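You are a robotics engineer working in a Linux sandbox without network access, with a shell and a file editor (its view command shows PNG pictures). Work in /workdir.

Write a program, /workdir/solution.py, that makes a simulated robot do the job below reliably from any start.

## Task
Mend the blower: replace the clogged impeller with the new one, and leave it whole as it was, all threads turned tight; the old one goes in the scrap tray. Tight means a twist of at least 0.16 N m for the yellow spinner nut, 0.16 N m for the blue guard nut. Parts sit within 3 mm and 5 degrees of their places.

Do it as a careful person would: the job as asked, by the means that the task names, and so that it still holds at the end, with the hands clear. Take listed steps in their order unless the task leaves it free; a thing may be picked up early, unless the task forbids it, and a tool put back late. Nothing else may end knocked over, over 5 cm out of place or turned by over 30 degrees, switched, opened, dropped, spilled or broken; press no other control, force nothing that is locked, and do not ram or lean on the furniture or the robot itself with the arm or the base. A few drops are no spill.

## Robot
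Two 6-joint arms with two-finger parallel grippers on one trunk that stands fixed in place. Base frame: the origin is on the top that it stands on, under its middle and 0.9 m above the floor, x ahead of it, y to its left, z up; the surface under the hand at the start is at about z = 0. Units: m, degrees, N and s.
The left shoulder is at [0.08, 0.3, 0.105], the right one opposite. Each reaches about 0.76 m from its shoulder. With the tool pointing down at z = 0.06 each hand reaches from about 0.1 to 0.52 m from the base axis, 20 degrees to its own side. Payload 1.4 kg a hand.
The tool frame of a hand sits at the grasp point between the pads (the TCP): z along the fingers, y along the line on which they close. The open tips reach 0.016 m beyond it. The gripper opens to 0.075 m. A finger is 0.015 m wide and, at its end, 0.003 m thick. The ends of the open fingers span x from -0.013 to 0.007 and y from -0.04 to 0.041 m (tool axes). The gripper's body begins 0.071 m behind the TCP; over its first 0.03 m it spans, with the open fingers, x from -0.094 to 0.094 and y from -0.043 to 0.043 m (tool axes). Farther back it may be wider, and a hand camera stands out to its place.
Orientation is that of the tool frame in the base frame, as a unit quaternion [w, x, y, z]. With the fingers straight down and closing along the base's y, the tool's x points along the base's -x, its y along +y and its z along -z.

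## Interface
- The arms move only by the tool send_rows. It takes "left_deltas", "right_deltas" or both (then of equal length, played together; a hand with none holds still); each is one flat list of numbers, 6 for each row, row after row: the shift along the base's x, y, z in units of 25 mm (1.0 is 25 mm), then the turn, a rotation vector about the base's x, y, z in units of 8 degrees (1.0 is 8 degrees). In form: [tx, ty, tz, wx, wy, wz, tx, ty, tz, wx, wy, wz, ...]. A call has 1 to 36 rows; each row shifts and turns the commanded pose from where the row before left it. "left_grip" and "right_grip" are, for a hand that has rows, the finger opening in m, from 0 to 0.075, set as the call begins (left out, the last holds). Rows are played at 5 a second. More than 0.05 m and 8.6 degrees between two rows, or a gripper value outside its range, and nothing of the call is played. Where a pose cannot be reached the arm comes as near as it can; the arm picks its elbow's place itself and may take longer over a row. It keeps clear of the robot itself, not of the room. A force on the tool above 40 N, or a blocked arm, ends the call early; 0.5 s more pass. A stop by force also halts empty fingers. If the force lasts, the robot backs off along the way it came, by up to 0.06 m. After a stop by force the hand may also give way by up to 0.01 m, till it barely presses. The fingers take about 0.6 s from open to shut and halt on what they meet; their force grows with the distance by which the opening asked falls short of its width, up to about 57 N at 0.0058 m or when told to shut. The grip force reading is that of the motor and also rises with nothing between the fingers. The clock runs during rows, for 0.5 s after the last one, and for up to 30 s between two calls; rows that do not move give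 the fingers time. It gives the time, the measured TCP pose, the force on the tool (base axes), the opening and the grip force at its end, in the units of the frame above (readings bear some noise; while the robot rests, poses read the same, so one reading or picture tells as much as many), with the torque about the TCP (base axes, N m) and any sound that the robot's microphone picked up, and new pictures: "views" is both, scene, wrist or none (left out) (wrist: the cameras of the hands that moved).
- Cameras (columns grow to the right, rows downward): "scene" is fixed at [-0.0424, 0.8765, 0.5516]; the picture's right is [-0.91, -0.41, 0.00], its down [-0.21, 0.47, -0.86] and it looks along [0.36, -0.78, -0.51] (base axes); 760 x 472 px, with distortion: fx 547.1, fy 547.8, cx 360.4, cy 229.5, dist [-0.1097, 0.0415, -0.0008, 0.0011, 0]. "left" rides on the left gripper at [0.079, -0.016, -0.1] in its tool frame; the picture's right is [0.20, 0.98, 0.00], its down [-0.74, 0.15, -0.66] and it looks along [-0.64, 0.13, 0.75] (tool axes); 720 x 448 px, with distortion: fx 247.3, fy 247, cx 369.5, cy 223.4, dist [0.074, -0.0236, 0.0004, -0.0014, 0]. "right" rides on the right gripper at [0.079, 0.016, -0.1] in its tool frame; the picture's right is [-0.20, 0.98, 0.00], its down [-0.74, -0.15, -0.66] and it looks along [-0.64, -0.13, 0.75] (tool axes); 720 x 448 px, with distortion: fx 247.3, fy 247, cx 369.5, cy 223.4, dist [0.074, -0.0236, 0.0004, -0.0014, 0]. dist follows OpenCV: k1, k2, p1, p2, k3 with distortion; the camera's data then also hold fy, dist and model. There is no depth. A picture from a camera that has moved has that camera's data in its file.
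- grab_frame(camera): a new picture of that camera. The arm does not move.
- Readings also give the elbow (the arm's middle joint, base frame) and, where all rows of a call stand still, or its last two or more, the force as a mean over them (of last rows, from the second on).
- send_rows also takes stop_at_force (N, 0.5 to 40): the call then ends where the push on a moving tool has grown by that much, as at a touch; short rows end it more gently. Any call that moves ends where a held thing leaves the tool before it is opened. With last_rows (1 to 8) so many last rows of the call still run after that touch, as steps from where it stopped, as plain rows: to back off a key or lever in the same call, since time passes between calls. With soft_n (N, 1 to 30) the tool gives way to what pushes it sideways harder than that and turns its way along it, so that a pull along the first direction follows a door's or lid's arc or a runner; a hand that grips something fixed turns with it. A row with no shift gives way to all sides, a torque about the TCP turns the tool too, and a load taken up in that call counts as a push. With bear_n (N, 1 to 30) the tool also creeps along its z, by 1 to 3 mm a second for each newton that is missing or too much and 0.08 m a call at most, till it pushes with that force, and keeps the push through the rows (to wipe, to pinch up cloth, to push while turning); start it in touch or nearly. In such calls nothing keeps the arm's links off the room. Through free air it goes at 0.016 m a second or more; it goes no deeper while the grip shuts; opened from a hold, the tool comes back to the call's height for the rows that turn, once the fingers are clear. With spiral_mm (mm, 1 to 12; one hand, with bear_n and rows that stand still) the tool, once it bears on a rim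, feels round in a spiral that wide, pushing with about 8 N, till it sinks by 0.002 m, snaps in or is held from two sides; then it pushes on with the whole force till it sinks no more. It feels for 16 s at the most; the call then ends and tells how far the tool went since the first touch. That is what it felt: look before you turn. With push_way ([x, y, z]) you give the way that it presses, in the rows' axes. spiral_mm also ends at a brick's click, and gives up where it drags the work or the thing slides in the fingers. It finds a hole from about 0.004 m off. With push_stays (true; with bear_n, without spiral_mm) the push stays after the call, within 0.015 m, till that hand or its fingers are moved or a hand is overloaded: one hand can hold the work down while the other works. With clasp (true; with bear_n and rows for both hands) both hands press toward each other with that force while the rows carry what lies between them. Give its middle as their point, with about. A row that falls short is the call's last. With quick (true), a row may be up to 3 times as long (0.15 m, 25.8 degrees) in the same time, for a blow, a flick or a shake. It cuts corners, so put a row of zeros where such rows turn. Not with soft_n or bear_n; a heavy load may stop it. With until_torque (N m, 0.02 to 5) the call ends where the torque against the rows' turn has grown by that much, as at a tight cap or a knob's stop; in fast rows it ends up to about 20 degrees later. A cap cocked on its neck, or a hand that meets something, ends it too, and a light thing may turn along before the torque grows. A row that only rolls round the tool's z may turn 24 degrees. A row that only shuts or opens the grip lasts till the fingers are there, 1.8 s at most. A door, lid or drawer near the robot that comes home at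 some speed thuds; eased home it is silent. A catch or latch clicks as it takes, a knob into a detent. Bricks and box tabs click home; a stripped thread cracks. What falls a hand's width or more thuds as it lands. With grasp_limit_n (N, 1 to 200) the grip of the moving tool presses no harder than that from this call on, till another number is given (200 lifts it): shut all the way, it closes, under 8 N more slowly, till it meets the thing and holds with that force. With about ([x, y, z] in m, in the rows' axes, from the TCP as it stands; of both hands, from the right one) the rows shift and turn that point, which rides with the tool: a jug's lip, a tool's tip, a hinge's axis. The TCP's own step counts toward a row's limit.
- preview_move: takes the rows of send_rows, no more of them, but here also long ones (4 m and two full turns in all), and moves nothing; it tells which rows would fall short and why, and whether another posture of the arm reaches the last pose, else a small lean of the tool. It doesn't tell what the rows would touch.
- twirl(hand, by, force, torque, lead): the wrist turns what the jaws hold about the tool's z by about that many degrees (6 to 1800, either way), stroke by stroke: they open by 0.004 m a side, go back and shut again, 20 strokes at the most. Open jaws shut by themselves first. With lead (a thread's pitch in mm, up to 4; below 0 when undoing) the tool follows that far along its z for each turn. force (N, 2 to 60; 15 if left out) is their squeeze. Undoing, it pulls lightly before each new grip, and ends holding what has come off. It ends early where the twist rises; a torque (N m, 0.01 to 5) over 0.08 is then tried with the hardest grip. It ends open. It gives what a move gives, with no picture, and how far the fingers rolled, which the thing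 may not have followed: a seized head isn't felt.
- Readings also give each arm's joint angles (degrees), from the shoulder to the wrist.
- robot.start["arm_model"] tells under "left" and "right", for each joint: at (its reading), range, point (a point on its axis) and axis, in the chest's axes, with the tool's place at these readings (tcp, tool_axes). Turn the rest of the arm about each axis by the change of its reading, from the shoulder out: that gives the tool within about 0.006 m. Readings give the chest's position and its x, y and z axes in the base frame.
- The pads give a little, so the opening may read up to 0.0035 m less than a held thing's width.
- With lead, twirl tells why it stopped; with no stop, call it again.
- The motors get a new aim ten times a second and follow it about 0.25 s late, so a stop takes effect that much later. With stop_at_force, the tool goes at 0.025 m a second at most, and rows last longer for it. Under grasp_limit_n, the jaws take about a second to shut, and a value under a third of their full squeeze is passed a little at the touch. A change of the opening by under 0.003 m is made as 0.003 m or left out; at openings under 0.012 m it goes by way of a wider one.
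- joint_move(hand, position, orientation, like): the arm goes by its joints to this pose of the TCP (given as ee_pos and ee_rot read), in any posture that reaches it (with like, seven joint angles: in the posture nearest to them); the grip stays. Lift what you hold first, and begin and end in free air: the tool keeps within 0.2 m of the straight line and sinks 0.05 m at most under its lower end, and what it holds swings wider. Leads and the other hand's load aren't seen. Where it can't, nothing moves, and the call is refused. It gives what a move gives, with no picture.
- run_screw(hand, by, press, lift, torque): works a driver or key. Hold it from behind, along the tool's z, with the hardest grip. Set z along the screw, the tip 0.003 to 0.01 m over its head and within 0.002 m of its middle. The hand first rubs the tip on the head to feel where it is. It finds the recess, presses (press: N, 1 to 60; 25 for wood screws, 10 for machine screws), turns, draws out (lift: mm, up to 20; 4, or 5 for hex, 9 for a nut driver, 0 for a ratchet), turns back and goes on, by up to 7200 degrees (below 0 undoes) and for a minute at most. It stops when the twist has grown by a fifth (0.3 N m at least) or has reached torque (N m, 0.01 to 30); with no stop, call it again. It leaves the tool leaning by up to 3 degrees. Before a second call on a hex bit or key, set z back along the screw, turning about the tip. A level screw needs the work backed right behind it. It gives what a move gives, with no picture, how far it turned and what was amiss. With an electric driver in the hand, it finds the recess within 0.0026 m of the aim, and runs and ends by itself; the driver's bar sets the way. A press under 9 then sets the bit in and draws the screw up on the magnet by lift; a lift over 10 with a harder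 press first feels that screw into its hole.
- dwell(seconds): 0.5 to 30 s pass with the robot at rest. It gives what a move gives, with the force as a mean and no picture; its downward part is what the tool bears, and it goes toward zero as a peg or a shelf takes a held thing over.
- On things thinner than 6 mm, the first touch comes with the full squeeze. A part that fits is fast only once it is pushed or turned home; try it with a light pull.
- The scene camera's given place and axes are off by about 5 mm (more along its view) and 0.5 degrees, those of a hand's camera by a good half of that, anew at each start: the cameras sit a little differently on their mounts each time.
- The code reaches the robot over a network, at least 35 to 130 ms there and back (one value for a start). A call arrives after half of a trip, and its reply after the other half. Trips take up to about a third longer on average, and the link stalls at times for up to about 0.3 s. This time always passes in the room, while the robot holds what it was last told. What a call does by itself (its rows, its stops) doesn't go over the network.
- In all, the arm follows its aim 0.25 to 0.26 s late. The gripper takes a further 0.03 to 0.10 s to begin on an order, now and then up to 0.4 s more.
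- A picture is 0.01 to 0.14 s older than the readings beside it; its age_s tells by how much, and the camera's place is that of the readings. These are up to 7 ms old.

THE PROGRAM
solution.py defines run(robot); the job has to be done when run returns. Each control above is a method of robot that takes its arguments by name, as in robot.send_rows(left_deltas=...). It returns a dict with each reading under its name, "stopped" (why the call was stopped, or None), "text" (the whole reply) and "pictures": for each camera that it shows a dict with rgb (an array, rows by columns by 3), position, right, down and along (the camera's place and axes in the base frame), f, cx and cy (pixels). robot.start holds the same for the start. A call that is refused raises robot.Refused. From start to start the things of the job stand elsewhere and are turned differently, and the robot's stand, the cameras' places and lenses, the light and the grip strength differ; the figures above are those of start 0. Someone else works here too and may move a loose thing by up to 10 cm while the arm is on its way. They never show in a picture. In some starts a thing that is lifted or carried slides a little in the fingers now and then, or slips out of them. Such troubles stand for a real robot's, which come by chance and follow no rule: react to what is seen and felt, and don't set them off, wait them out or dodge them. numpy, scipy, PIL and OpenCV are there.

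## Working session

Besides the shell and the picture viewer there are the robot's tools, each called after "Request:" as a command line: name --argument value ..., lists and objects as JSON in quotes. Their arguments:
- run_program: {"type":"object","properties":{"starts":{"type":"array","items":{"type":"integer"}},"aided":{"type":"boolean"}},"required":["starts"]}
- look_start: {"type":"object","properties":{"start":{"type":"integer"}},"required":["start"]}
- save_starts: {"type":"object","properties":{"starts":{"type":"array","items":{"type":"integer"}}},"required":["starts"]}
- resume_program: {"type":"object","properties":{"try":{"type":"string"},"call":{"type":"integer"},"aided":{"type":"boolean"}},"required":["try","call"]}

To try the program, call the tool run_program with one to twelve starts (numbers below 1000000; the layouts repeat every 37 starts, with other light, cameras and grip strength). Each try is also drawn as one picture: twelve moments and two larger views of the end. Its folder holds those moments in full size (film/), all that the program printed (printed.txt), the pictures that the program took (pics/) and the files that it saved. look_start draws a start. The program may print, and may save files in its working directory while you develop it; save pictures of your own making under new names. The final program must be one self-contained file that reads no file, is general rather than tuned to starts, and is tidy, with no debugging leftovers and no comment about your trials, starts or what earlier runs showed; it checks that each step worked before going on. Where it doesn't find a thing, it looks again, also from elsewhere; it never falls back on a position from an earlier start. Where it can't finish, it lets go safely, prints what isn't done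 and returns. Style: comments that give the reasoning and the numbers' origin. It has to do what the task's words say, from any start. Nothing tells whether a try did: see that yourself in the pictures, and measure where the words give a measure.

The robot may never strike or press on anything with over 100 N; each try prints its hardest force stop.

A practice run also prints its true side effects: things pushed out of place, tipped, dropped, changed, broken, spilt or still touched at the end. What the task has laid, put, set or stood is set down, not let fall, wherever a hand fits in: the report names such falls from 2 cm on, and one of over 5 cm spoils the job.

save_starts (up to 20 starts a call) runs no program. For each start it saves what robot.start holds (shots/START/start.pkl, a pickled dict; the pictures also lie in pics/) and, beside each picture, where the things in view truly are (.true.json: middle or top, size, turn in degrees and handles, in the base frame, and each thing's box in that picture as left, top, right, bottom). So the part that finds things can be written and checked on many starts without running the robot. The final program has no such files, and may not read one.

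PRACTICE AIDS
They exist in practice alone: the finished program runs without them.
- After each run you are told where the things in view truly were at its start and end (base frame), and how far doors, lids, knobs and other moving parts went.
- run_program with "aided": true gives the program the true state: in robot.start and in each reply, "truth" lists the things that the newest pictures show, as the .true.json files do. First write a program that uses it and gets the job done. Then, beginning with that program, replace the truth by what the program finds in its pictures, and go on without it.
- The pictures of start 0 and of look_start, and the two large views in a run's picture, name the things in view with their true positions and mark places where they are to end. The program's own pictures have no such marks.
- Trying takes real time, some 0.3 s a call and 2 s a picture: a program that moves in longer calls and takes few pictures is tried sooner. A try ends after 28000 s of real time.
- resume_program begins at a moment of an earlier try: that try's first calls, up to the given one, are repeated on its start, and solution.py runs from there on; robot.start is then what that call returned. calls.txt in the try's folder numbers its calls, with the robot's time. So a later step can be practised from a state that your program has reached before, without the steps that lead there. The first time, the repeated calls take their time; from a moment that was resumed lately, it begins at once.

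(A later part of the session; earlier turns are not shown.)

```bash
cd /workdir/dev; ls; wc -l p1_core.py p2_parts.py p3_arm.py p4_job.py dbg.py; cat p4_job.py | head -420
```

```text
ana.py
bak1
base.py
c.jpg
crop.py
dbg.py
e.py
e5.py
ev1.py
fake.py
fit.py
h1.py
h_drop.py
hn.pkl
hn.py
hn2.py
hn3.py
im.pkl
im.py
im2.py
kin.py
lay.py
lm.py
m.jpg
m.png
m2.jpg
mk.sh
mont.py
n.sh
off.py
old
ortho.py
p1_core.py
p2_parts.py
p3_arm.py
p4_job.py
poses.pkl
rep.py
scenes0.jpg
scenes20.jpg
sub.py
t.py
t2.py
t3.py
t4.py
t5.py
t6.py
tab.py
v1.py
v10.py
v11.py
v2.py
v3.py
v4.py
v5.py
v6.py
v7.py
v8.py
v9.py
vis.py
  247 p1_core.py
  187 p2_parts.py
  311 p3_arm.py
  872 p4_job.py
  111 dbg.py
 1728 total


# ---------------------------------------------------------------- the job

class Thing:
    def __init__(self, name, model, footprint, colour=None, symmetry=0):
        self.name, self.model, self.colour = name, model, colour
        self.footprint = np.array(footprint)    # discs (x, y, radius) that it covers
        self.symmetry = symmetry                # the least turn that leaves it looking the same; 0 if round
        self.place = None
        self.fitted = False                     # it is on the blower
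        self.astray = False                     # it fell, and may lie anywhere and any way up


class Part(Thing):
    """A thing with a seat on the blower. It is gripped on its axis, `height` above its underside."""

    def __init__(self, seat, entry, height, width, *thing, **looks):
        super().__init__(*thing, **looks)
        self.seat, self.height, self.width = seat, height, width
        self.entry = entry          # height of its underside where it meets the stud or shaft
        self.rise = 0.              # how far a nut stands above its seat

    def lose(self):
        self.astray, self.fitted, self.place, self.rise = True, False, None, 0.


def hand_points():
    """The hand's underside in the grip's frame: body, camera, wrist, and the fingers' slanted backs."""
    x, y = np.meshgrid(np.linspace(-.094, .1, 20), np.linspace(-.045, .045, 10))
    camera = [np.linspace((.1, -.03, z), (.1, .03, z), 5) for z in (-.1, -.125)]
    wrist = [circle(.045, z, 20) for z in np.arange(-.1, -.24, -.02)]
    backs = [np.linspace((-.03, side, -.02), (-.06, side, -.052), 5) for side in (-.024, .024)]
    return np.vstack([np.c_[x.ravel(), y.ravel(), np.full(x.size, -.079)], *camera, *wrist, *backs])


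HAND = hand_points()
OPEN = .042         # leaves 8 mm beside a nut, knob or hub, and still fits into the impeller
TIPS = apply(inv(GRIP), fingers('right', OPEN)[:, :5].reshape(-1, 3))
TRAY_FLOOR = .004
THREAD = .006       # a nut comes off after six turns
TWIST = .4          # N m as read: the 0.16 asked for, twice over, and 0.05 for the wrist's friction
ROLL = 38           # the most that the hand can lean with its fingers on the counter
# Later tries at a stud go round it, in case the pictures mislead: first along the camera's view, where they are least sure.
OFFSETS = [(0, 0), (0, 0), (.0013, 0), (-.0013, 0), (0, .001), (0, -.001)]


def grasp(part, lean):
    """The grip in the part's frame."""
    return downward((0, 0, part.height), 0, lean)


def levelled(place, z):
    return level(*place[:2, 3], heading(place), z)


class Job:
    def __init__(self, robot):
        self.arms = [Arm(robot, 'left'), Arm(robot, 'right')]
        self.failures = Setback, robot.Refused
        self.survey = Survey(self.arms)
        self.bare = np.zeros(GRID.shape[:2], bool)
        # Closed, the blower looks much the same from either end, so at first both ends are taken to have the outlet.
        self.blower = Thing('blower', np.vstack([HOUSING, placed(HOUSING, level(0, 0, 180))]),
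                            [(0, 0, .115), (.05, .06, .06), (-.05, -.06, .06)], symmetry=360)
        self.tray = Thing('scrap tray', TRAY, [(0, 0, .1)])
        nut, wheel = (.0135, .024), (.030, .024)
        self.blue = [Part(level(x, 0, 0, .1205), STUD_TOP, *nut, 'blue nut', NUT, [(0, 0, .013)], 'blue') for x in (-STUD, STUD)]
        self.yellow = Part(level(0, 0, 0, FLOOR + HUB), SHAFT_TOP, *nut, 'yellow nut', NUT, [(0, 0, .013)], 'yellow')
        self.guard = Part(level(0, 0, 0, RIM), STUD_TOP, .017, .026, 'guard', GUARD,
                          [(0, 0, .087), (-STUD, 0, .014), (STUD, 0, .014)], symmetry=180)
        self.old = Part(level(0, 0, 0, FLOOR), SHAFT_TOP, *wheel, 'clogged impeller', IMPELLER, [(0, 0, .052)], 'brown')
        self.new = Part(level(0, 0, 0, FLOOR), SHAFT_TOP, *wheel, 'new impeller', IMPELLER, [(0, 0, .052)])
        self.parts = [*self.blue, self.guard, self.yellow, self.old, self.new]
        for part in self.parts:
            part.fitted = part is not self.new
        self.guard_spot = None      # kept free for the guard, which needs most room
        self.guard_yaw = None       # the way round that it came off
        self.anchor = None          # where the blower stood when the work on a nut began

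    # ------------------------------------------------------------ seeing

    def seat(self, part):
        return self.survey.where(Survey.BLOWER) @ lifted(part.seat, part.rise)

    def place(self, thing):
        return self.seat(thing) if thing.fitted else thing.place

    def model(self, thing):
        if thing is not self.blower:
            return thing.model
        closed = self.guard.fitted
        shown = [p for p in self.parts if p.fitted and (p.seat[2, 3] >= RIM) == closed]
        model = np.vstack([OUTLET if closed else HOUSING] + [placed(p.model, lifted(p.seat, p.rise)) for p in shown])
        return model[model[:, 2] > FLOOR + HUB + .001]      # a nut hides the hub

    def guesses(self, thing, z):
        """Rough places for a thing that stands at the height z."""
        pic, eye = self.arm.look(), self.arm.camera()
        if thing.model is NUT:
            found = nut_matches(pic, eye, thing.colour, z + .01)
        else:
            found = shape_matches(pic, eye, self.model(thing), z, np.arange(0, thing.symmetry + 1, 30))
        return [level(x, y, yaw, z) for x, y, yaw in found]

    def spot(self, thing):
        """Where in the present picture the thing stands, if it is there at all, and how well it shows."""
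        arm, survey, model = self.arm, self.survey, self.model(thing)
        pic, eye = arm.look(), arm.camera()
        if thing is self.tray:
            *place, score = tray_match(pic, eye)
            return (level(*place), score) if score > .2 else (None, 0)
        best = None, 0
        for guess in self.guesses(thing, 0.):
            survey.expect(Survey.LOOSE, guess, .01, 8 * bool(thing.symmetry), .003)
            *_, T, S = survey.predict(arm, Survey.LOOSE)
            T, _, share, met = fit_view(pic, model, T, S, 30 if thing.symmetry else 8)
            for _ in range(2 * bool(thing.symmetry)):       # the rings have given its middle; now try every turn
                T, _, share, met = fit_view(pic, model, best_turn(pic, model, T, thing.symmetry), spread(.005, 2), 26 * (share < .5))
            if share > .6 and met > max(best[1], len(model) / 8) and self.is_it(thing, eye @ inv(T)):
                best = eye @ inv(T), met
                if share > .75:
                    break
        return best

    def spot_astray(self, part):
        """The pose of a part that fell: on the counter or in or on the blower, a nut any way up."""
        pic, eye, best = self.arm.look(), self.arm.camera(), (None, 0)
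        for z in 0., FLOOR, FLOOR + HUB, RIM + .004:
            for guess in self.guesses(part, z):
                if z and norm(gap(guess, self.blower.place)[:2]) > .125:
                    continue
                if part.model is NUT:       # the patch's middle is that of the wheel, on the same line of sight at any height
                    sight = apply(guess, (0, 0, .01)) - eye[:3, 3]
                    lies = [frame(eye[:3, 3] + sight * (z + height - eye[2, 3]) / sight[2]) @ lie for height, lie in LIES]
                    fits = [fit_pose(pic, NUT, lie, eye, .003, 8) for lie in lies]
                else:
                    fits = [fit_pose(pic, part.model, guess, eye, [.006, .006, .015], [10, 10, 5], 30)]
                for place, _, _ in sorted(fits, key=lambda fit: -fit[1] * fit[2])[:4]:
                    if part.symmetry:
                        place = eye @ inv(best_turn(pic, part.model, inv(place) @ eye, part.symmetry))
                    place, share, met = fit_pose(pic, part.model, place, eye, .002, 3)
                    score = met * share * (1 - .2 * abs(np.sin(np.radians(2 * tilt(place)))))      # few things lie aslant
                    if share > .5 and score > max(best[1], len(part.model) / 14) and self.is_it(part, place):
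                        best = place, score
        return best[0]

    def is_it(self, thing, place):
        """Tells a part from its twin: impellers by their colour, blue nuts by where the other one is."""
        if thing.model is IMPELLER:
            pic = self.arm.look()
            u = pic.project(apply(place, circle(.047, .052, 40)), self.arm.camera())
            u = u[pic.shows(u)].astype(int)
            return len(u) > 0 and (np.median(tint(pic, 'brown')[u[:, 1], u[:, 0]]) > .5) == (thing.colour == 'brown')
        twins = [self.place(p) for p in self.blue if p is not thing and thing in self.blue]
        return all(twin is None or norm(gap(twin, place)[:2]) > .02 for twin in twins)

    def watch(self, thing, afresh=False):
        """Updates a thing's place from the present picture; False if it isn't in it."""
        arm, survey, thing = self.arm, self.survey, self.blower if thing.fitted else thing
        slot = Survey.BLOWER if thing is self.blower else Survey.LOOSE
        # Away from the blower the arm's sag falsifies heights by some millimetres. A large part shows by how
        # much; a nut is too small for that and keeps the height that was felt when it was set down.
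        height = 0. if thing is self.blower else .0005 if thing.model is NUT else .003
        if thing is self.tray or thing.astray:
            place = self.spot_astray(thing) if thing.astray else self.spot(thing)[0]
            thing.place = thing.place if place is None else place
            return place is not None
        if thing.place is not None and not afresh:
            if thing is self.blower:
                survey.loosen(slot, .001, .4)       # it stands loose and shifts under the work
            else:
                survey.expect(slot, thing.place, .005, 3, height)
            if survey.observe(arm, self.model(thing), slot, 20) is not None:
                thing.place = survey.where(slot)
                return True
        place, _ = self.spot(thing)
        if place is None:
            return False
        survey.expect(slot, levelled(place, 0. if thing.place is None else thing.place[2, 3]), .03, 4, height)
        if survey.observe(arm, self.model(thing), slot, start=inv(place) @ arm.camera()) is None:
            if thing is self.blower and thing.place is not None:
                survey.expect(slot, thing.place, .003, 1)
            return False
        thing.place = survey.where(slot)
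        return True

    def lookouts(self, arm):
        """Poses that between them show all that the arm can reach: bearing and turn, both counted outward."""
        out = np.sign(arm.foot[1])
        for bearing, turn in (-20, -70), (10, 80), (65, 80), (70, -80), (-55, -35), (-20, 70), (-55, -90), (115, -80):
            p = apply(level(*arm.foot, out * bearing), (.28, 0, TRAVEL))
            yield arm.facing(p, out * turn)

    def rest(self, arm):
        arm.travel(arm.facing(apply(level(*arm.foot, 75 * np.sign(arm.foot[1])), (.26, 0, TRAVEL))))

    def use(self, arm):
        if arm is not self.arm:
            self.rest(self.arm)
            self.arm = arm

    def search(self, thing):
        """Looks for a thing: round the hand, round the blower, then from all round, with the other arm as well."""
        first = self.arm
        near = [first.pose()] + [self.blower.place] * (self.blower.place is not None)
        views = [(first, first.facing(np.r_[T[:2, 3], TRAVEL], turn)) for T in near for turn in (0, 80, -80)]
        views += [(arm, T) for arm in sorted(self.arms, key=lambda a: a is not first) for T in self.lookouts(arm)]
        for arm, T in views:
            self.use(arm)
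            arm.travel(T, grip=None if arm.load else OPEN, still=1, look=True)
            if self.watch(thing):
                return self.use(first)
        self.use(first)
        raise Setback(f'the {thing.name} is nowhere to be seen')

    def see_held(self):
        """Measures how the part lies in the fingers; it may have slid since the last look."""
        arm = self.arm
        pic, model, eye = arm.look(past_load=False), arm.load.model, inv(GRIP) @ arm.lens()
        # The pads fix it across their faces. Along them it is known as well as the aim was, unless its
        # weight has made it slide down or pivot.
        held, share, met = fit_pose(pic, model, arm.gripped, eye, [.002, .0006, .002], [.8, 1.5, 1])
        for search in (10, 30) if share < .62 else ():
            slid, *fit = fit_pose(pic, model, arm.gripped, eye, [.002, .0006, .005], [.8, 6, 1], search)
            if fit[0] > .62 and fit[1] > 1.25 * met:
                arm.gripped, held, (share, met) = slid, slid, fit
        self.survey.last = share, met, 0, gap(held, arm.held)
        if share > .55:
            arm.held = held

    def is_seated(self, part, place):
        """Whether a part seen at `place` is on its shaft or studs; a nut may be anywhere on its thread."""
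        seat = self.survey.where(Survey.BLOWER) @ part.seat
        off, askew = gap(place, seat), abs(wrap(heading(place) - heading(seat), 180)) * bool(part.symmetry)
        aside, above = (.008, .011) if part.model is NUT else (.004, .005)
        return norm(off[:2]) < aside and max(tilt(place), askew) < 8 and abs(off[2]) < above

    def is_scrapped(self, part):
        """Whether it is the old impeller and stands in the tray, which has 0.025 m to spare on each side of it."""
        if part is not self.old or part.place is None:
            return False
        return np.abs((inv(self.tray.place) @ part.place)[:2, 3]).max() < .035 and part.place[2, 3] < .015

    # ------------------------------------------------------------ planning

    def things(self, but=None):
        return [t for t in [self.blower, self.tray, *self.parts] if t is not but and self.place(t) is not None]

    def room(self, P, but):
        """How near the points P come to any known thing or to the robot, all taken as solid down to the counter."""
        tops = [apply(self.place(t), t.model[:, :3]) for t in self.things(but)]
        tops = np.vstack(tops + [circle(.065, .2, 30) + [*foot, 0] for foot in (*[a.foot for a in self.arms], (0, 0))])
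        return np.hypot(cdist(P[:, :2], tops[:, :2]), (P[:, 2:] - tops[:, 2]).clip(0)).min()

    def can(self, T, headroom=.02):
        """Whether the hand can be at T, and above it, without touching anything."""
        arm, P = self.arm, apply(T, HAND)
        return (arm.solve(T, 4.) is not None and arm.solve(lifted(T, headroom)) is not None
                and P[:, 2].min() > .011 and self.room(P, arm.load) > .012)

    def yaws(self, place, hold, headroom=.02):
        """The yaws, handiest first, at which the hand can hold a part at `place`; `hold` is the grip in its frame."""
        ahead = self.arm.chain.bearing(place[:3, 3]) - heading(hold)
        for turn in 0, 20, -20, 40, -40, 60, -60, 80, -80, 100, -100:
            if self.can(turned(place, ahead + turn) @ hold, headroom):
                yield ahead + turn

    def leans(self, part, *places):
        """The leans at which the part can be held at each of the places, which come with the headroom needed."""
        for lean in range(5, 41, 5):
            if all(next(self.yaws(place, grasp(part, lean), headroom), None) is not None for place, headroom in places):
                yield lean

    def sweep(self, nut, hold):
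        """The yaws between which the hand can swing round a nut, up to the end of its thread."""
        place = self.survey.where(Survey.BLOWER) @ lifted(nut.seat, .01)
        ahead, ends = self.arm.chain.bearing(place[:3, 3]) - heading(hold), []
        for way in -6, 6:
            yaw, q = ahead, self.arm.solve(turned(place, ahead) @ hold, 4.)
            while q is not None and abs(yaw - ahead) < 130:
                q = self.arm.solve(turned(place, yaw + way) @ hold, 4., q)
                yaw += way * (q is not None)
            ends.append(yaw)
        return ends

    def nut_lean(self, nut):
        """The least lean that gives long strokes; far from the shoulder an upright hand has none."""
        return max(range(0, 26, 5), key=lambda lean: min(np.ptp(self.sweep(nut, grasp(nut, lean - 3))), 190) - .5 * lean)

    def free_spots(self, part, *holds):
        """Places on the bare counter at which a part can be held in each of these ways, the handiest first."""
        free = self.bare.astype(np.uint8)
        taken = [(t.footprint, self.place(t)) for t in self.things(part)]
        if self.guard_spot is not None and self.guard.fitted and part is not self.guard:
            taken.append((self.guard.footprint, self.guard_spot))
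        for discs, place in taken:
            for x, y, r in discs:
                cv2.circle(free, cell(apply(place, (x, y, 0))), int(r / CELL) + 2, 0, -1)
        room = cv2.distanceTransform(free, cv2.DIST_L2, 5) * CELL
        spare = room - part.footprint[0, 2] - (.025 if part.model is NUT else 0)        # room for the fingers
        reach = np.linalg.norm(GRID - self.arm.foot, axis=2)
        cost = np.linalg.norm(GRID - self.blower.place[:2, 3], axis=2) + 2 * np.abs(reach - .3) - 20 * spare.clip(None, .015)
        cost = np.where((spare > -.004) & (reach > .2) & (reach < .45), cost, np.inf)[::3, ::3]
        for i in np.argsort(cost, axis=None)[:min(300, np.isfinite(cost).sum())]:
            spot = level(*GRID[::3, ::3].reshape(-1, 2)[i])
            for place in (turned(spot, yaw) for yaw in self.yaws(spot, holds[0])):
                if (all(room[cell(apply(place, (x, y, 0)))[::-1]] > r - .004 for x, y, r in part.footprint[1:])
                        and all(self.can(place @ hold) for hold in holds[1:])):
                    yield place
                    break

    # ------------------------------------------------------------ handling

    def approach(self, part, choose):
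        """Brings the open fingers round a part, by sight. choose(place) gives the pose to grip it in."""
        arm = self.arm
        for _ in range(5):
            if self.place(part) is None:
                self.search(part)
            for height in .06, .022:        # the last look is late, as the part may be moved meanwhile
                before = self.place(part)
                arm.travel(arm.eased(lifted(choose(before), height)), grip=OPEN, still=1, look=True)
                if not self.watch(part):
                    self.search(part)
                    break
                now = self.place(part)
                if norm(gap(now, before)[:3]) > .012 or now[:3, 2] @ before[:3, 2] < .9:
                    break
            else:
                T = choose(now)
                if norm(gap(T, arm.pose())[3:]) > 15:
                    arm.travel(arm.eased(lifted(T, .04)))
                if not arm.line(T, step=.012):
                    raise Setback(f'the fingers met something on the way to the {part.name}')
                arm.settle()
                return
        raise Setback(f'the {part.name} could not be approached')

    def holding(self, part):
        """Notes that the shut fingers have the part."""
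        arm = self.arm
        if abs(arm.width - part.width) > .005:
            part.lose()
            arm.send([], grip=OPEN, still=1)
            raise Setback(f'the fingers missed the {part.name}')
        place = self.place(part)
        arm.held = inv(arm.pose()) @ (place if part.symmetry or part.astray else turned(place, heading(arm.pose())))
        arm.held[1, 3] -= apply(arm.held, (0, 0, part.height))[1]       # the fingers centre it
        arm.load, arm.gripped = part, arm.held

    def pick(self, part, choose):
        self.approach(part, choose)
        self.arm.send([], grip=0., still=1)
        self.holding(part)
        self.lift(part)

    def take(self, part, lean, suits=lambda T: True):
        """Picks a part up at the given lean, unless the hand has it already."""
        def choose(place):
            for yaw in self.yaws(place, grasp(part, lean)) if lean is not None else []:
                if suits(turned(place, yaw) @ grasp(part, lean)):
                    return turned(place, yaw) @ grasp(part, lean)
            part.astray = not part.fitted       # so it will be moved to a better place first
            raise Setback(f'there is no way to grip the {part.name}')

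        if self.arm.load is not part:
            self.pick(part, choose)

    def lift(self, part):
        """Draws the gripped part straight up until it is clear of the studs or the shaft."""
        arm = self.arm
        T, up = arm.pose(arm.aim), .025
        if part.fitted:
            for z in np.arange(.01, part.entry - part.seat[2, 3] + .01, .01):
                arm.line(lifted(T, z), step=.006, still=1)
                if arm.force[2] < -10:      # the blower weighs about 13 N and would come along
                    arm.line(T)
                    raise Setback(f'the {part.name} does not come off')
            up = STUD_TOP + .008 - part.seat[2, 3]
        part.fitted, part.place = False, None
        arm.line(arm.eased(lifted(T, up)), step=.015, still=1, look=True)
        self.see_held()

    def lower(self, bottom, step=.0015):
        """Lowers the held part, plumb, until it meets something or its origin is at `bottom`; True if it met."""
        arm = self.arm
        T, drift = arm.pose(arm.aim), np.zeros(6)
        while (arm.pose() @ arm.held)[2, 3] > bottom:
            T, before = lifted(T, -step), arm.pose()[2, 3]
            if not arm.line(nudge(T, drift), still=1):
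                return True
            # Joint friction alone reads as up to some 5 N, but then the hand still follows.
            stalled = before - arm.pose()[2, 3] < .6 * step
            if arm.force[2] > (6.5 if stalled else 10) or arm.pose()[2, 3] - T[2, 3] > .008:
                return True
            drift = np.clip(drift + .4 * gap(T, arm.pose()) * [1, 1, 0, 1, 1, 1], *np.outer([-1, 1], [.002] * 3 + [1.] * 3))
        return False

    def let_go(self):
        """Takes the pressure off, opens and rises out of the way."""
        arm = self.arm
        arm.load = None
        arm.catch_up()
        T = arm.pose(arm.aim)
        T[2, 3] = arm.pose()[2, 3]
        arm.line(T)
        arm.send([], grip=OPEN, still=1)
        arm.line(arm.eased(lifted(T, .02), 0.), step=.015)
        arm.line(arm.eased(lifted(T, .06)), still=1, look=True)

    def put_down(self, part, place, floor=0.):
        """Sets the held part down at `place`, on a surface at the height `floor`."""
        arm = self.arm
        arm.line(arm.eased(lifted(place, .01) @ inv(arm.held)), step=.015)
        met = self.lower(place[2, 3] - .015, .002)
        reached = arm.pose() @ arm.held
        if not met or apply(reached, np.vstack(solids(part.model)))[:, 2].min() > floor + .009:
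            self.bare[np.linalg.norm(GRID - place[:2, 3], axis=2) < .02] = False
```

```bash
cd /workdir/dev; sed -n 420,872p p4_job.py
```

```text
            self.bare[np.linalg.norm(GRID - place[:2, 3], axis=2) < .02] = False
            raise Setback(f'the {part.name} did not come to rest where it should')
        part.place = reached if part.astray else levelled(reached, reached[2, 3] + .0005)      # the joints give a little
        self.let_go()

    def free_spot(self, part, *holds):
        """Brings the held part over a free place and makes sure that nothing has been put there."""
        arm = self.arm
        for tries_left in 2, 1, 0:
            place = next(self.free_spots(part, *holds), None)
            if place is None:
                break
            arm.travel(arm.raised(place @ holds[0]), still=1, look=True)
            bare, seen = bare_counter(arm.look(), arm.camera())
            under = np.linalg.norm(GRID - place[:2, 3], axis=2) < part.footprint[0, 2] + .01
            if (under & seen & ~bare).sum() < .4 * under.sum() or not tries_left:
                return place
            self.bare &= ~(under & seen & ~bare)
        raise Setback(f'there is no room on the counter for the {part.name}')

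    def park(self, part):
        arm = self.arm
        place = self.free_spot(part, inv(arm.held))
        arm.travel(arm.eased(lifted(place, .04) @ inv(arm.held)), still=1, look=True)
        self.see_held()
        part.astray = False
        self.put_down(part, place)
        self.watch(part)

    def line_up(self, part, yaw, offset):
        """Brings the held part to just above its stud or shaft, by sight."""
        arm = self.arm

        def goal(height):
            seat = self.survey.where(Survey.BLOWER) @ part.seat
            aside = apply(level(0, 0, yaw(seat) + heading(inv(arm.held))), (*offset, 0))
            return level(*seat[:2, 3] + aside[:2], yaw(seat), part.entry + height)

        for height in .025, .006, .004, .004:
            T = goal(height) @ inv(arm.held)
            arm.travel(arm.eased(T) if height > .01 else T)
            arm.settle(.002 if height > .01 else .001, 2)
            seen = self.watch(self.blower)
            self.see_held()
            miss = gap(arm.pose() @ arm.held, goal(height))
            if not seen:
                self.search(self.blower)
            if not seen or norm(miss[:2]) > .015:
                raise Setback('the blower is not where it was')
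            if height < .01 and norm(miss[:2]) + np.radians(abs(miss[5])) * STUD * bool(part.symmetry) < .0012:
                break
        arm.line(goal(.0025) @ inv(arm.held))

    def slide_on(self, part, yaw):
        """Lowers the held guard or impeller over its studs or shaft."""
        arm, seat = self.arm, part.seat[2, 3]
        for offset in OFFSETS:
            self.line_up(part, yaw, offset)
            met = self.lower(part.entry - .005) or self.lower(seat + .007, .005) or self.lower(seat - .008)
            self.see_held()
            if met and (arm.pose() @ arm.held)[2, 3] < seat + .003:
                part.fitted = True
                self.let_go()
                self.watch(self.blower)
                place, share, _ = fit_pose(arm.look(), part.model, self.seat(part), arm.camera(), .002, 2)
                if share > .5 and self.is_seated(part, place):
                    return
                part.lose()
                raise Setback(f'the {part.name} is not seen on its seat')
            arm.line(lifted(arm.pose(), part.entry + .004 - (arm.pose() @ arm.held)[2, 3]), step=.006)
        self.park(part)     # to grip it anew
        raise Setback(f'the {part.name} does not go on')

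    # ------------------------------------------------------------ parts that fell

    def any_grip(self, part, place):
        """A pose in which to grip a part however it lies."""
        if tilt(place) < 45:
            holds = [grasp(part, lean) for lean in (5, 20, 35, -10)]
            grips = (turned(place, yaw) @ hold for hold in holds for yaw in self.yaws(place, hold))
        else:
            # Across the nut's wheel, leaning so that the hand has the longest way to turn it upright.
            # Leaning fingertips reach 0.011 m below the grip.
            middle = apply(place, (0, 0, .01))
            middle[2] = apply(place, NUT[:, :3])[:, 2].min() + .0125
            ahead, top = self.arm.chain.bearing(middle), np.degrees(np.arctan2(place[1, 2], place[0, 2]))
            ways = [(top, 1), (top + 180, -1)]
            if tilt(place) > 135:
                ways = [(ahead + turn, way) for turn in (60, -60, 80, -80, 30, -30, 0) for way in (1, -1)]
            grips = (downward(middle, yaw, -way * lean) for lean in np.linspace(ROLL, -20, 7) for yaw, way in ways)
        for T in grips:
            if self.can(T) and self.room(apply(T, TIPS), part) > .003:
                return T
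        raise Setback(f'there is no way to grip the {part.name}')

    def roll(self, nut):
        """Sets a held nut down as nearly upright as the hand can lean: from its head on its side, from there on its foot."""
        arm = self.arm
        lean = min(range(-ROLL, ROLL + 1, 2), key=lambda lean: tilt(downward((0, 0, 0), 0, lean) @ arm.held))
        height = -apply(downward((0, 0, 0), 0, lean) @ arm.held, NUT[:, :3])[:, 2].min()
        hold, next_hold = downward((0, 0, max(height, .0125)), 0, lean), downward((0, 0, .0125), 0, -lean)
        place = self.free_spot(nut, hold, next_hold)
        self.put_down(nut, place @ hold @ arm.held)

    def retrieve(self, part):
        """Finds a part that fell and puts it upright on a free place, unless it fell where it belongs."""
        arm = self.arm
        for _ in range(6):
            if arm.load is not part:
                if part.place is None:
                    self.search(part)
                views = [arm.facing(part.place[:3, 3] + (0, 0, up), turn) for up in (.08, .12, .2) for turn in (0, 60, -60)]
                arm.travel(next((T for T in views if self.can(T, 0.)), views[3]), grip=OPEN, still=1, look=True)
                if not self.watch(part):
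                    part.place = None
                    continue
                if self.is_seated(part, part.place):
                    part.astray, part.fitted = False, True
                    if part.model is NUT:       # there is no telling how well it is on its thread
                        part.rise = np.clip(part.place[2, 3] - part.seat[2, 3] + .002, 0, THREAD)
                        self.take_off(part)
                    return
                if self.is_scrapped(part):
                    part.astray, part.place = False, levelled(part.place, TRAY_FLOOR)
                    return
                self.pick(part, lambda place: self.any_grip(part, place))
            if part.model is not NUT or -arm.held[2, 2] > np.cos(np.radians(ROLL)):
                return self.park(part)
            self.roll(part)
        raise Setback(f'the {part.name} cannot be put upright')

    # ------------------------------------------------------------ nuts

    def yaw(self, T, hold):
        """The yaw of a hand pose on the scale of sweep()."""
        ahead = self.arm.chain.bearing(T[:3, 3]) - heading(hold)
        return ahead + wrap(heading(T @ inv(hold)) - ahead)

    def axle(self, nut):
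        """What the hand swings round. Each grip drags the blower a little: aim 0.5 mm back toward where it stood."""
        place = self.seat(nut)
        back = (self.anchor @ nut.seat)[:2, 3] - place[:2, 3]
        return frame((*back * min(.25, .0005 / (norm(back) + 1e-9)), 0)) @ place

    def stroke(self, nut, hold, end, shut=True, rate=22., **options):
        """Swings the hand round the nut's axis to the yaw `end`; a shut hand follows the thread's pitch."""
        arm, place, climb = self.arm, self.axle(nut), shut * PITCH / 360
        arm.bias = np.zeros(6)      # the friction that it made up for now pulls the other way
        arm.catch_up()
        start, angles = self.yaw(arm.pose(arm.aim), hold), [arm.aim]
        for yaw in np.linspace(start, end, int(np.ceil(abs(end - start) / rate)) + 1)[1:]:
            angles.append(arm.solve(lifted(turned(place, yaw), climb * (yaw - start)) @ hold, -8., angles[-1]))
            if angles[-1] is None:
                raise Setback(f'the hand cannot swing round the {nut.name}')
        done = arm.send(angles[1:], grip=0. if shut else OPEN, quick=bool(rate > 7), **options)
        nut.rise += climb * (self.yaw(arm.pose(), hold) - start)
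        return done

    def regrip(self, nut, hold, end):
        """Opens, swings back and centres on the nut again."""
        arm = self.arm
        arm.load = None
        self.stroke(nut, hold, end, shut=False, wait=2, look=True)
        # Rows add up with a small creep; in free air the hand shows where the command has really got to.
        arm.sent = frame(.3 * gap(arm.tcp, arm.sent)[:3]) @ arm.sent
        self.watch(self.blower)
        T = turned(self.axle(nut), end) @ hold
        miss = norm(gap(T, arm.pose())[:3])
        if miss > .01:
            raise Setback('the blower has been moved')
        if miss > .0014:
            arm.aim = arm.solve(T, -8., arm.aim)
            arm.settle(.0014, 2)

    def is_free(self, nut):
        """Tries a light pull. A nut that is still on its thread takes the blower along, which shows in the pictures."""
        arm, model = self.arm, self.model(self.blower)
        model = model[np.hypot(*(model[:, :2] - nut.seat[:2, 3]).T) > .0135]
        eye = inv(GRIP) @ arm.lens()

        def seen(grip):     # the grip in the blower's frame
            T0, J = jacobian(lambda x: nudge(grip, x) @ eye, np.zeros(6), [1e-5] * 3 + [.01] * 3)
            return fit_view(arm.look(), model, T0, J @ spread([.001, .001, .003], [1., 1., .5]) @ J.T + spread(.0001, .03))[0] @ inv(eye)

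        arm.look()
        T, low = arm.pose(arm.aim), seen(inv(self.survey.where(Survey.BLOWER)) @ arm.pose())
        T[2, 3] = arm.pose()[2, 3]
        for pull in .002, .004, .006, .008:
            arm.line(lifted(T, pull), still=1, look=True)
            risen = seen(lifted(low, pull / 3))[2, 3] - low[2, 3]
            self.pull = risen, arm.pose()[2, 3] - T[2, 3]
            if risen > .0025:
                return True
            if risen < .001 and arm.force[2] < -6:
                break
        arm.line(T)
        return False

    def unscrew(self, nut):
        """Turns a nut off and lifts it. It is tried before each release near the end, as a free nut would fall."""
        arm = self.arm
        hold = grasp(nut, self.nut_lean(nut))
        first, last = self.sweep(nut, hold)
        self.approach(nut, lambda place: turned(place, first) @ hold)
        self.anchor = self.blower.place
        while nut.rise < 2 * THREAD:
            self.stroke(nut, hold, last, wait=2, look=bool(nut.rise > THREAD - .001))
            self.holding(nut)
            if nut.rise > THREAD - .0004 and self.is_free(nut):
                # Up, and back to the middle of the swing, where the arm has most room to rise.
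                T = arm.eased(lifted(turned(self.seat(nut), (first + last) / 2), .016) @ hold)
                nut.fitted, nut.place, nut.rise = False, None, 0.
                arm.line(T, still=1, look=True)
                return self.see_held()
            self.regrip(nut, hold, first)
        raise Setback(f'the {nut.name} does not come off')

    def start_thread(self, nut):
        """Presses the held nut lightly on its thread, turns it as far as the wrist goes and tries whether it holds."""
        arm = self.arm
        for offset in OFFSETS:
            first, last = self.sweep(nut, inv(arm.held))
            self.line_up(nut, lambda seat: last, offset)
            self.anchor = self.blower.place
            if not self.lower(nut.entry - .008):
                raise Setback(f'the {nut.name} missed its thread')
            self.watch(self.blower)
            self.see_held()
            # Pictures place the nut poorly along the line of sight. The height at which it touched, which
            # should be 2 mm below the tip, tells where on that line it is.
            place = arm.pose() @ arm.held
            sight = place[:3, 3] - arm.camera()[:3, 3]
            shift = sight / sight[2] * np.clip(nut.entry - .002 - place[2, 3], -.004, .004)
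            arm.held = arm.gripped = inv(arm.pose()) @ frame(shift) @ place
            nut.rise = (arm.pose(arm.aim) @ arm.held)[2, 3] - nut.seat[2, 3] + .001
            hold = inv(arm.held)
            self.stroke(nut, hold, last - 42, rate=7.)
            self.stroke(nut, hold, first, rate=15., look=True)
            nut.rise = THREAD - PITCH * (last - first) / 360
            if not self.is_free(nut):
                nut.fitted = True
                return
            nut.rise = 0.
        self.park(nut)      # to grip it anew
        raise Setback(f'the {nut.name} does not take its thread')

    def tighten(self, nut, hold, first):
        """Turns on in small steps; True once the twist has reached TWIST. It grows by about 0.01 N m a degree."""
        arm, twists = self.arm, [0.]
        for yaw in np.arange(self.yaw(arm.pose(), hold) - 4, first, -4):
            self.stroke(nut, hold, yaw, rate=7., still=1)
            twists.append(arm.moment[2])
            if np.mean(twists[-2:]) > TWIST:
                return True
            if len(twists) > 6 and max(twists) < .15:       # it was only friction that stopped the stroke
                break
        return False

    # ------------------------------------------------------------ the steps; each can be begun again after a setback

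    def get_bearings(self):
        """Finds the blower and learns the nearer arm's errors on it."""
        survey = self.survey
        for arm in self.arms:       # straight up first: the hands start as low as the blower's top
            arm.line(arm.raised(arm.pose()), still=1, look=True)
            survey.observe_fingers(arm)
        for arm in self.arms:
            self.use(arm)
            arm.travel(next(self.lookouts(arm)), still=1, look=True)
            survey.observe_fingers(arm)
            if self.watch(self.blower):
                break
        else:
            self.search(self.blower)
        arm = min(self.arms, key=lambda a: norm(a.foot - self.blower.place[:2, 3]))
        self.use(arm)
        self.rest(self.arms[arm is self.arms[0]])
        # Seen from all round, the guard shows up each joint's offset.
        for turn, shift in (-80, 0), (0, .04), (0, -.02), (80, 0):
            p = apply(turned(self.blower.place, arm.chain.bearing(self.blower.place[:3, 3])), (shift, 0, .185))
            arm.travel(arm.facing(p, turn * np.sign(arm.foot[1])), still=1, look=True)
            survey.observe_fingers(arm)
            if survey.observe(arm, self.model(self.blower), Survey.BLOWER, 30) is None and not self.watch(self.blower):
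                self.search(self.blower)
            self.blower.place = survey.where(Survey.BLOWER)

    def look_round(self):
        """Finds the new impeller, the tray and room for the parts before anything is taken apart."""
        arm, shown = self.arm, {self.new: 0, self.tray: 0}
        for n, T in enumerate(list(self.lookouts(arm))[1:]):
            arm.travel(T, still=1, look=True)
            self.bare |= bare_counter(arm.look(), arm.camera())[0]
            for thing in shown:
                place, score = self.spot(thing)
                if score > shown[thing]:
                    thing.place, shown[thing] = levelled(place, 0.), score
            if n >= 2:
                self.guard_spot = next(self.free_spots(self.guard, grasp(self.guard, 10)), None)
                if self.guard_spot is not None and shown[self.new] and shown[self.tray] > .4:
                    break
        for thing in shown:
            if thing.place is None:
                self.search(thing)

    def take_off(self, nut):
        if nut.fitted:
            self.unscrew(nut)
        if self.arm.load is nut:
            self.park(nut)

    def take_guard(self):
        arm, guard = self.arm, self.guard
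        if guard.fitted:
            self.guard_yaw = heading(self.seat(guard))
            self.take(guard, next(self.leans(guard, (self.seat(guard), .025)), None))
        if arm.load is guard:
            self.park(guard)
        # Open, the blower shows which way round it stands.
        arm.travel(arm.facing(np.r_[self.blower.place[:2, 3], .17]), still=1, look=True)
        if not self.watch(self.blower, afresh=True):
            self.search(self.blower)
        self.blower.model, self.blower.footprint = HOUSING, self.blower.footprint[:2]

    def scrap_old(self):
        arm, old = self.arm, self.old
        if arm.load is not old and self.is_scrapped(old):
            return
        if arm.load is not old:
            # If the tray is too far for a level impeller, the steepest lean comes nearest to that.
            leans = list(self.leans(old, (self.place(old), .05))) or [None]
            level_there = [lean for lean in self.leans(old, (self.tray.place, 0.)) if lean >= 15 and lean in leans]
            self.take(old, level_there[0] if level_there else leans[-1])
        for _ in range(4):
            before = self.tray.place
            yaw = next(self.yaws(before, inv(arm.held), 0), arm.chain.bearing(before[:3, 3]))
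            arm.travel(arm.eased(lifted(turned(before, yaw), .06) @ inv(arm.held)), still=1, look=True)
            self.see_held()
            if not self.watch(self.tray):
                self.search(self.tray)
            elif norm(gap(self.tray.place, before)[:2]) < .012:
                break
        else:
            raise Setback('the scrap tray cannot be made out')
        self.put_down(old, lifted(turned(self.tray.place, yaw), TRAY_FLOOR), TRAY_FLOOR)
        if not (self.watch(old) and self.is_scrapped(old)):
            old.astray = True       # a closer look will tell
            self.retrieve(old)
            if not self.is_scrapped(old):
                raise Setback('the clogged impeller did not stay in the tray')

    def fit_new(self):
        arm, new = self.arm, self.new
        if not new.fitted:
            if arm.load is not new:
                self.take(new, next(self.leans(new, (new.place, .02), (self.seat(new), .05)), None))
            yaw = next(self.yaws(self.seat(new), inv(arm.held), .05), None)
            if yaw is None:
                self.park(new)
                raise Setback('the new impeller has to be gripped anew')
            self.slide_on(new, lambda seat: yaw)

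    def fit_guard(self):
        arm, guard = self.arm, self.guard

        def yaw(seat):      # it goes back the way round that it came off
            return self.guard_yaw + wrap(heading(seat) - self.guard_yaw, 180)

        if not guard.fitted:
            seat = turned(self.seat(guard), yaw(self.seat(guard)))
            if arm.load is not guard:
                self.take(guard, next(self.leans(guard, (seat, .025), (guard.place, .02)), None),
                          lambda T: self.can(seat @ inv(guard.place) @ T))
            self.slide_on(guard, yaw)

    def screw_on(self, nut):
        arm, lean = self.arm, self.nut_lean(nut)
        hold = grasp(nut, lean)
        if nut.fitted:
            self.approach(nut, lambda place: turned(place, self.sweep(nut, hold)[0]) @ hold)
            self.anchor = self.blower.place
        else:
            self.take(nut, lean)
            self.start_thread(nut)
        first, last = self.sweep(nut, hold)
        while nut.rise > -THREAD / 2:
            self.regrip(nut, hold, last)
            # A torque stop comes a quarter of a second late, so the last turns are slow.
            free = self.stroke(nut, hold, first, rate=7. if nut.rise < .0015 else 22., wait=2, until_torque=.1)
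            self.holding(nut)
            if not free and self.tighten(nut, hold, first):
                break
        self.let_go()
        if not -THREAD / 2 < nut.rise < .002:       # it never came tight, or jammed on the way
            nut.lose()
            raise Setback(f'the {nut.name} did not run down its thread')
        nut.rise = 0.

    def steps(self):
        one, other = self.blue
        return [('find the blower', self.get_bearings),
                ('find the new impeller and the scrap tray', self.look_round),
                ('take off the first guard nut', lambda: self.take_off(one)),
                ('take off the second guard nut', lambda: self.take_off(other)),
                ('take off the guard', self.take_guard),
                ('take off the spinner nut', lambda: self.take_off(self.yellow)),
                ('put the clogged impeller in the scrap tray', self.scrap_old),
                ('fit the new impeller', self.fit_new),
                ('screw the spinner nut on tight', lambda: self.screw_on(self.yellow)),
                ('fit the guard', self.fit_guard),
                ('screw the first guard nut on tight', lambda: self.screw_on(one)),
                ('screw the second guard nut on tight', lambda: self.screw_on(other)),
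                ('take the hands clear', lambda: self.rest(self.arm))]

    def back_off(self):
        """After a setback: lets go of what is on the blower, keeps hold of anything else, and rises."""
        arm = self.arm
        if arm.load is None or arm.load.fitted:
            arm.load = None
            arm.send([], grip=OPEN, still=1)
        arm.line(arm.raised(arm.pose()), step=.02)

    def attempt(self, step):
        """Does a step, going at it again after each setback; False if it can't be done."""
        for tries in range(6):
            try:
                if tries:
                    self.back_off()
                for part in self.parts:
                    if part.astray:
                        self.retrieve(part)
                step()
                return True
            except self.failures as why:
                print('Setback:', why)
        return False

    def give_up(self):
        """Sets down what the hand still has and takes the hand clear."""
        for act in self.back_off, lambda: self.arm.load and self.park(self.arm.load), lambda: self.rest(self.arm):
            try:
                act()
            except self.failures as why:
                print('Setback:', why)


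def run(robot):
    job = Job(robot)
    steps = job.steps()
    while steps and job.attempt(steps[0][1]):
        print('Done:', steps.pop(0)[0])
    if steps:
        job.give_up()
        print('Not done:', '; '.join(what for what, _ in steps))
```

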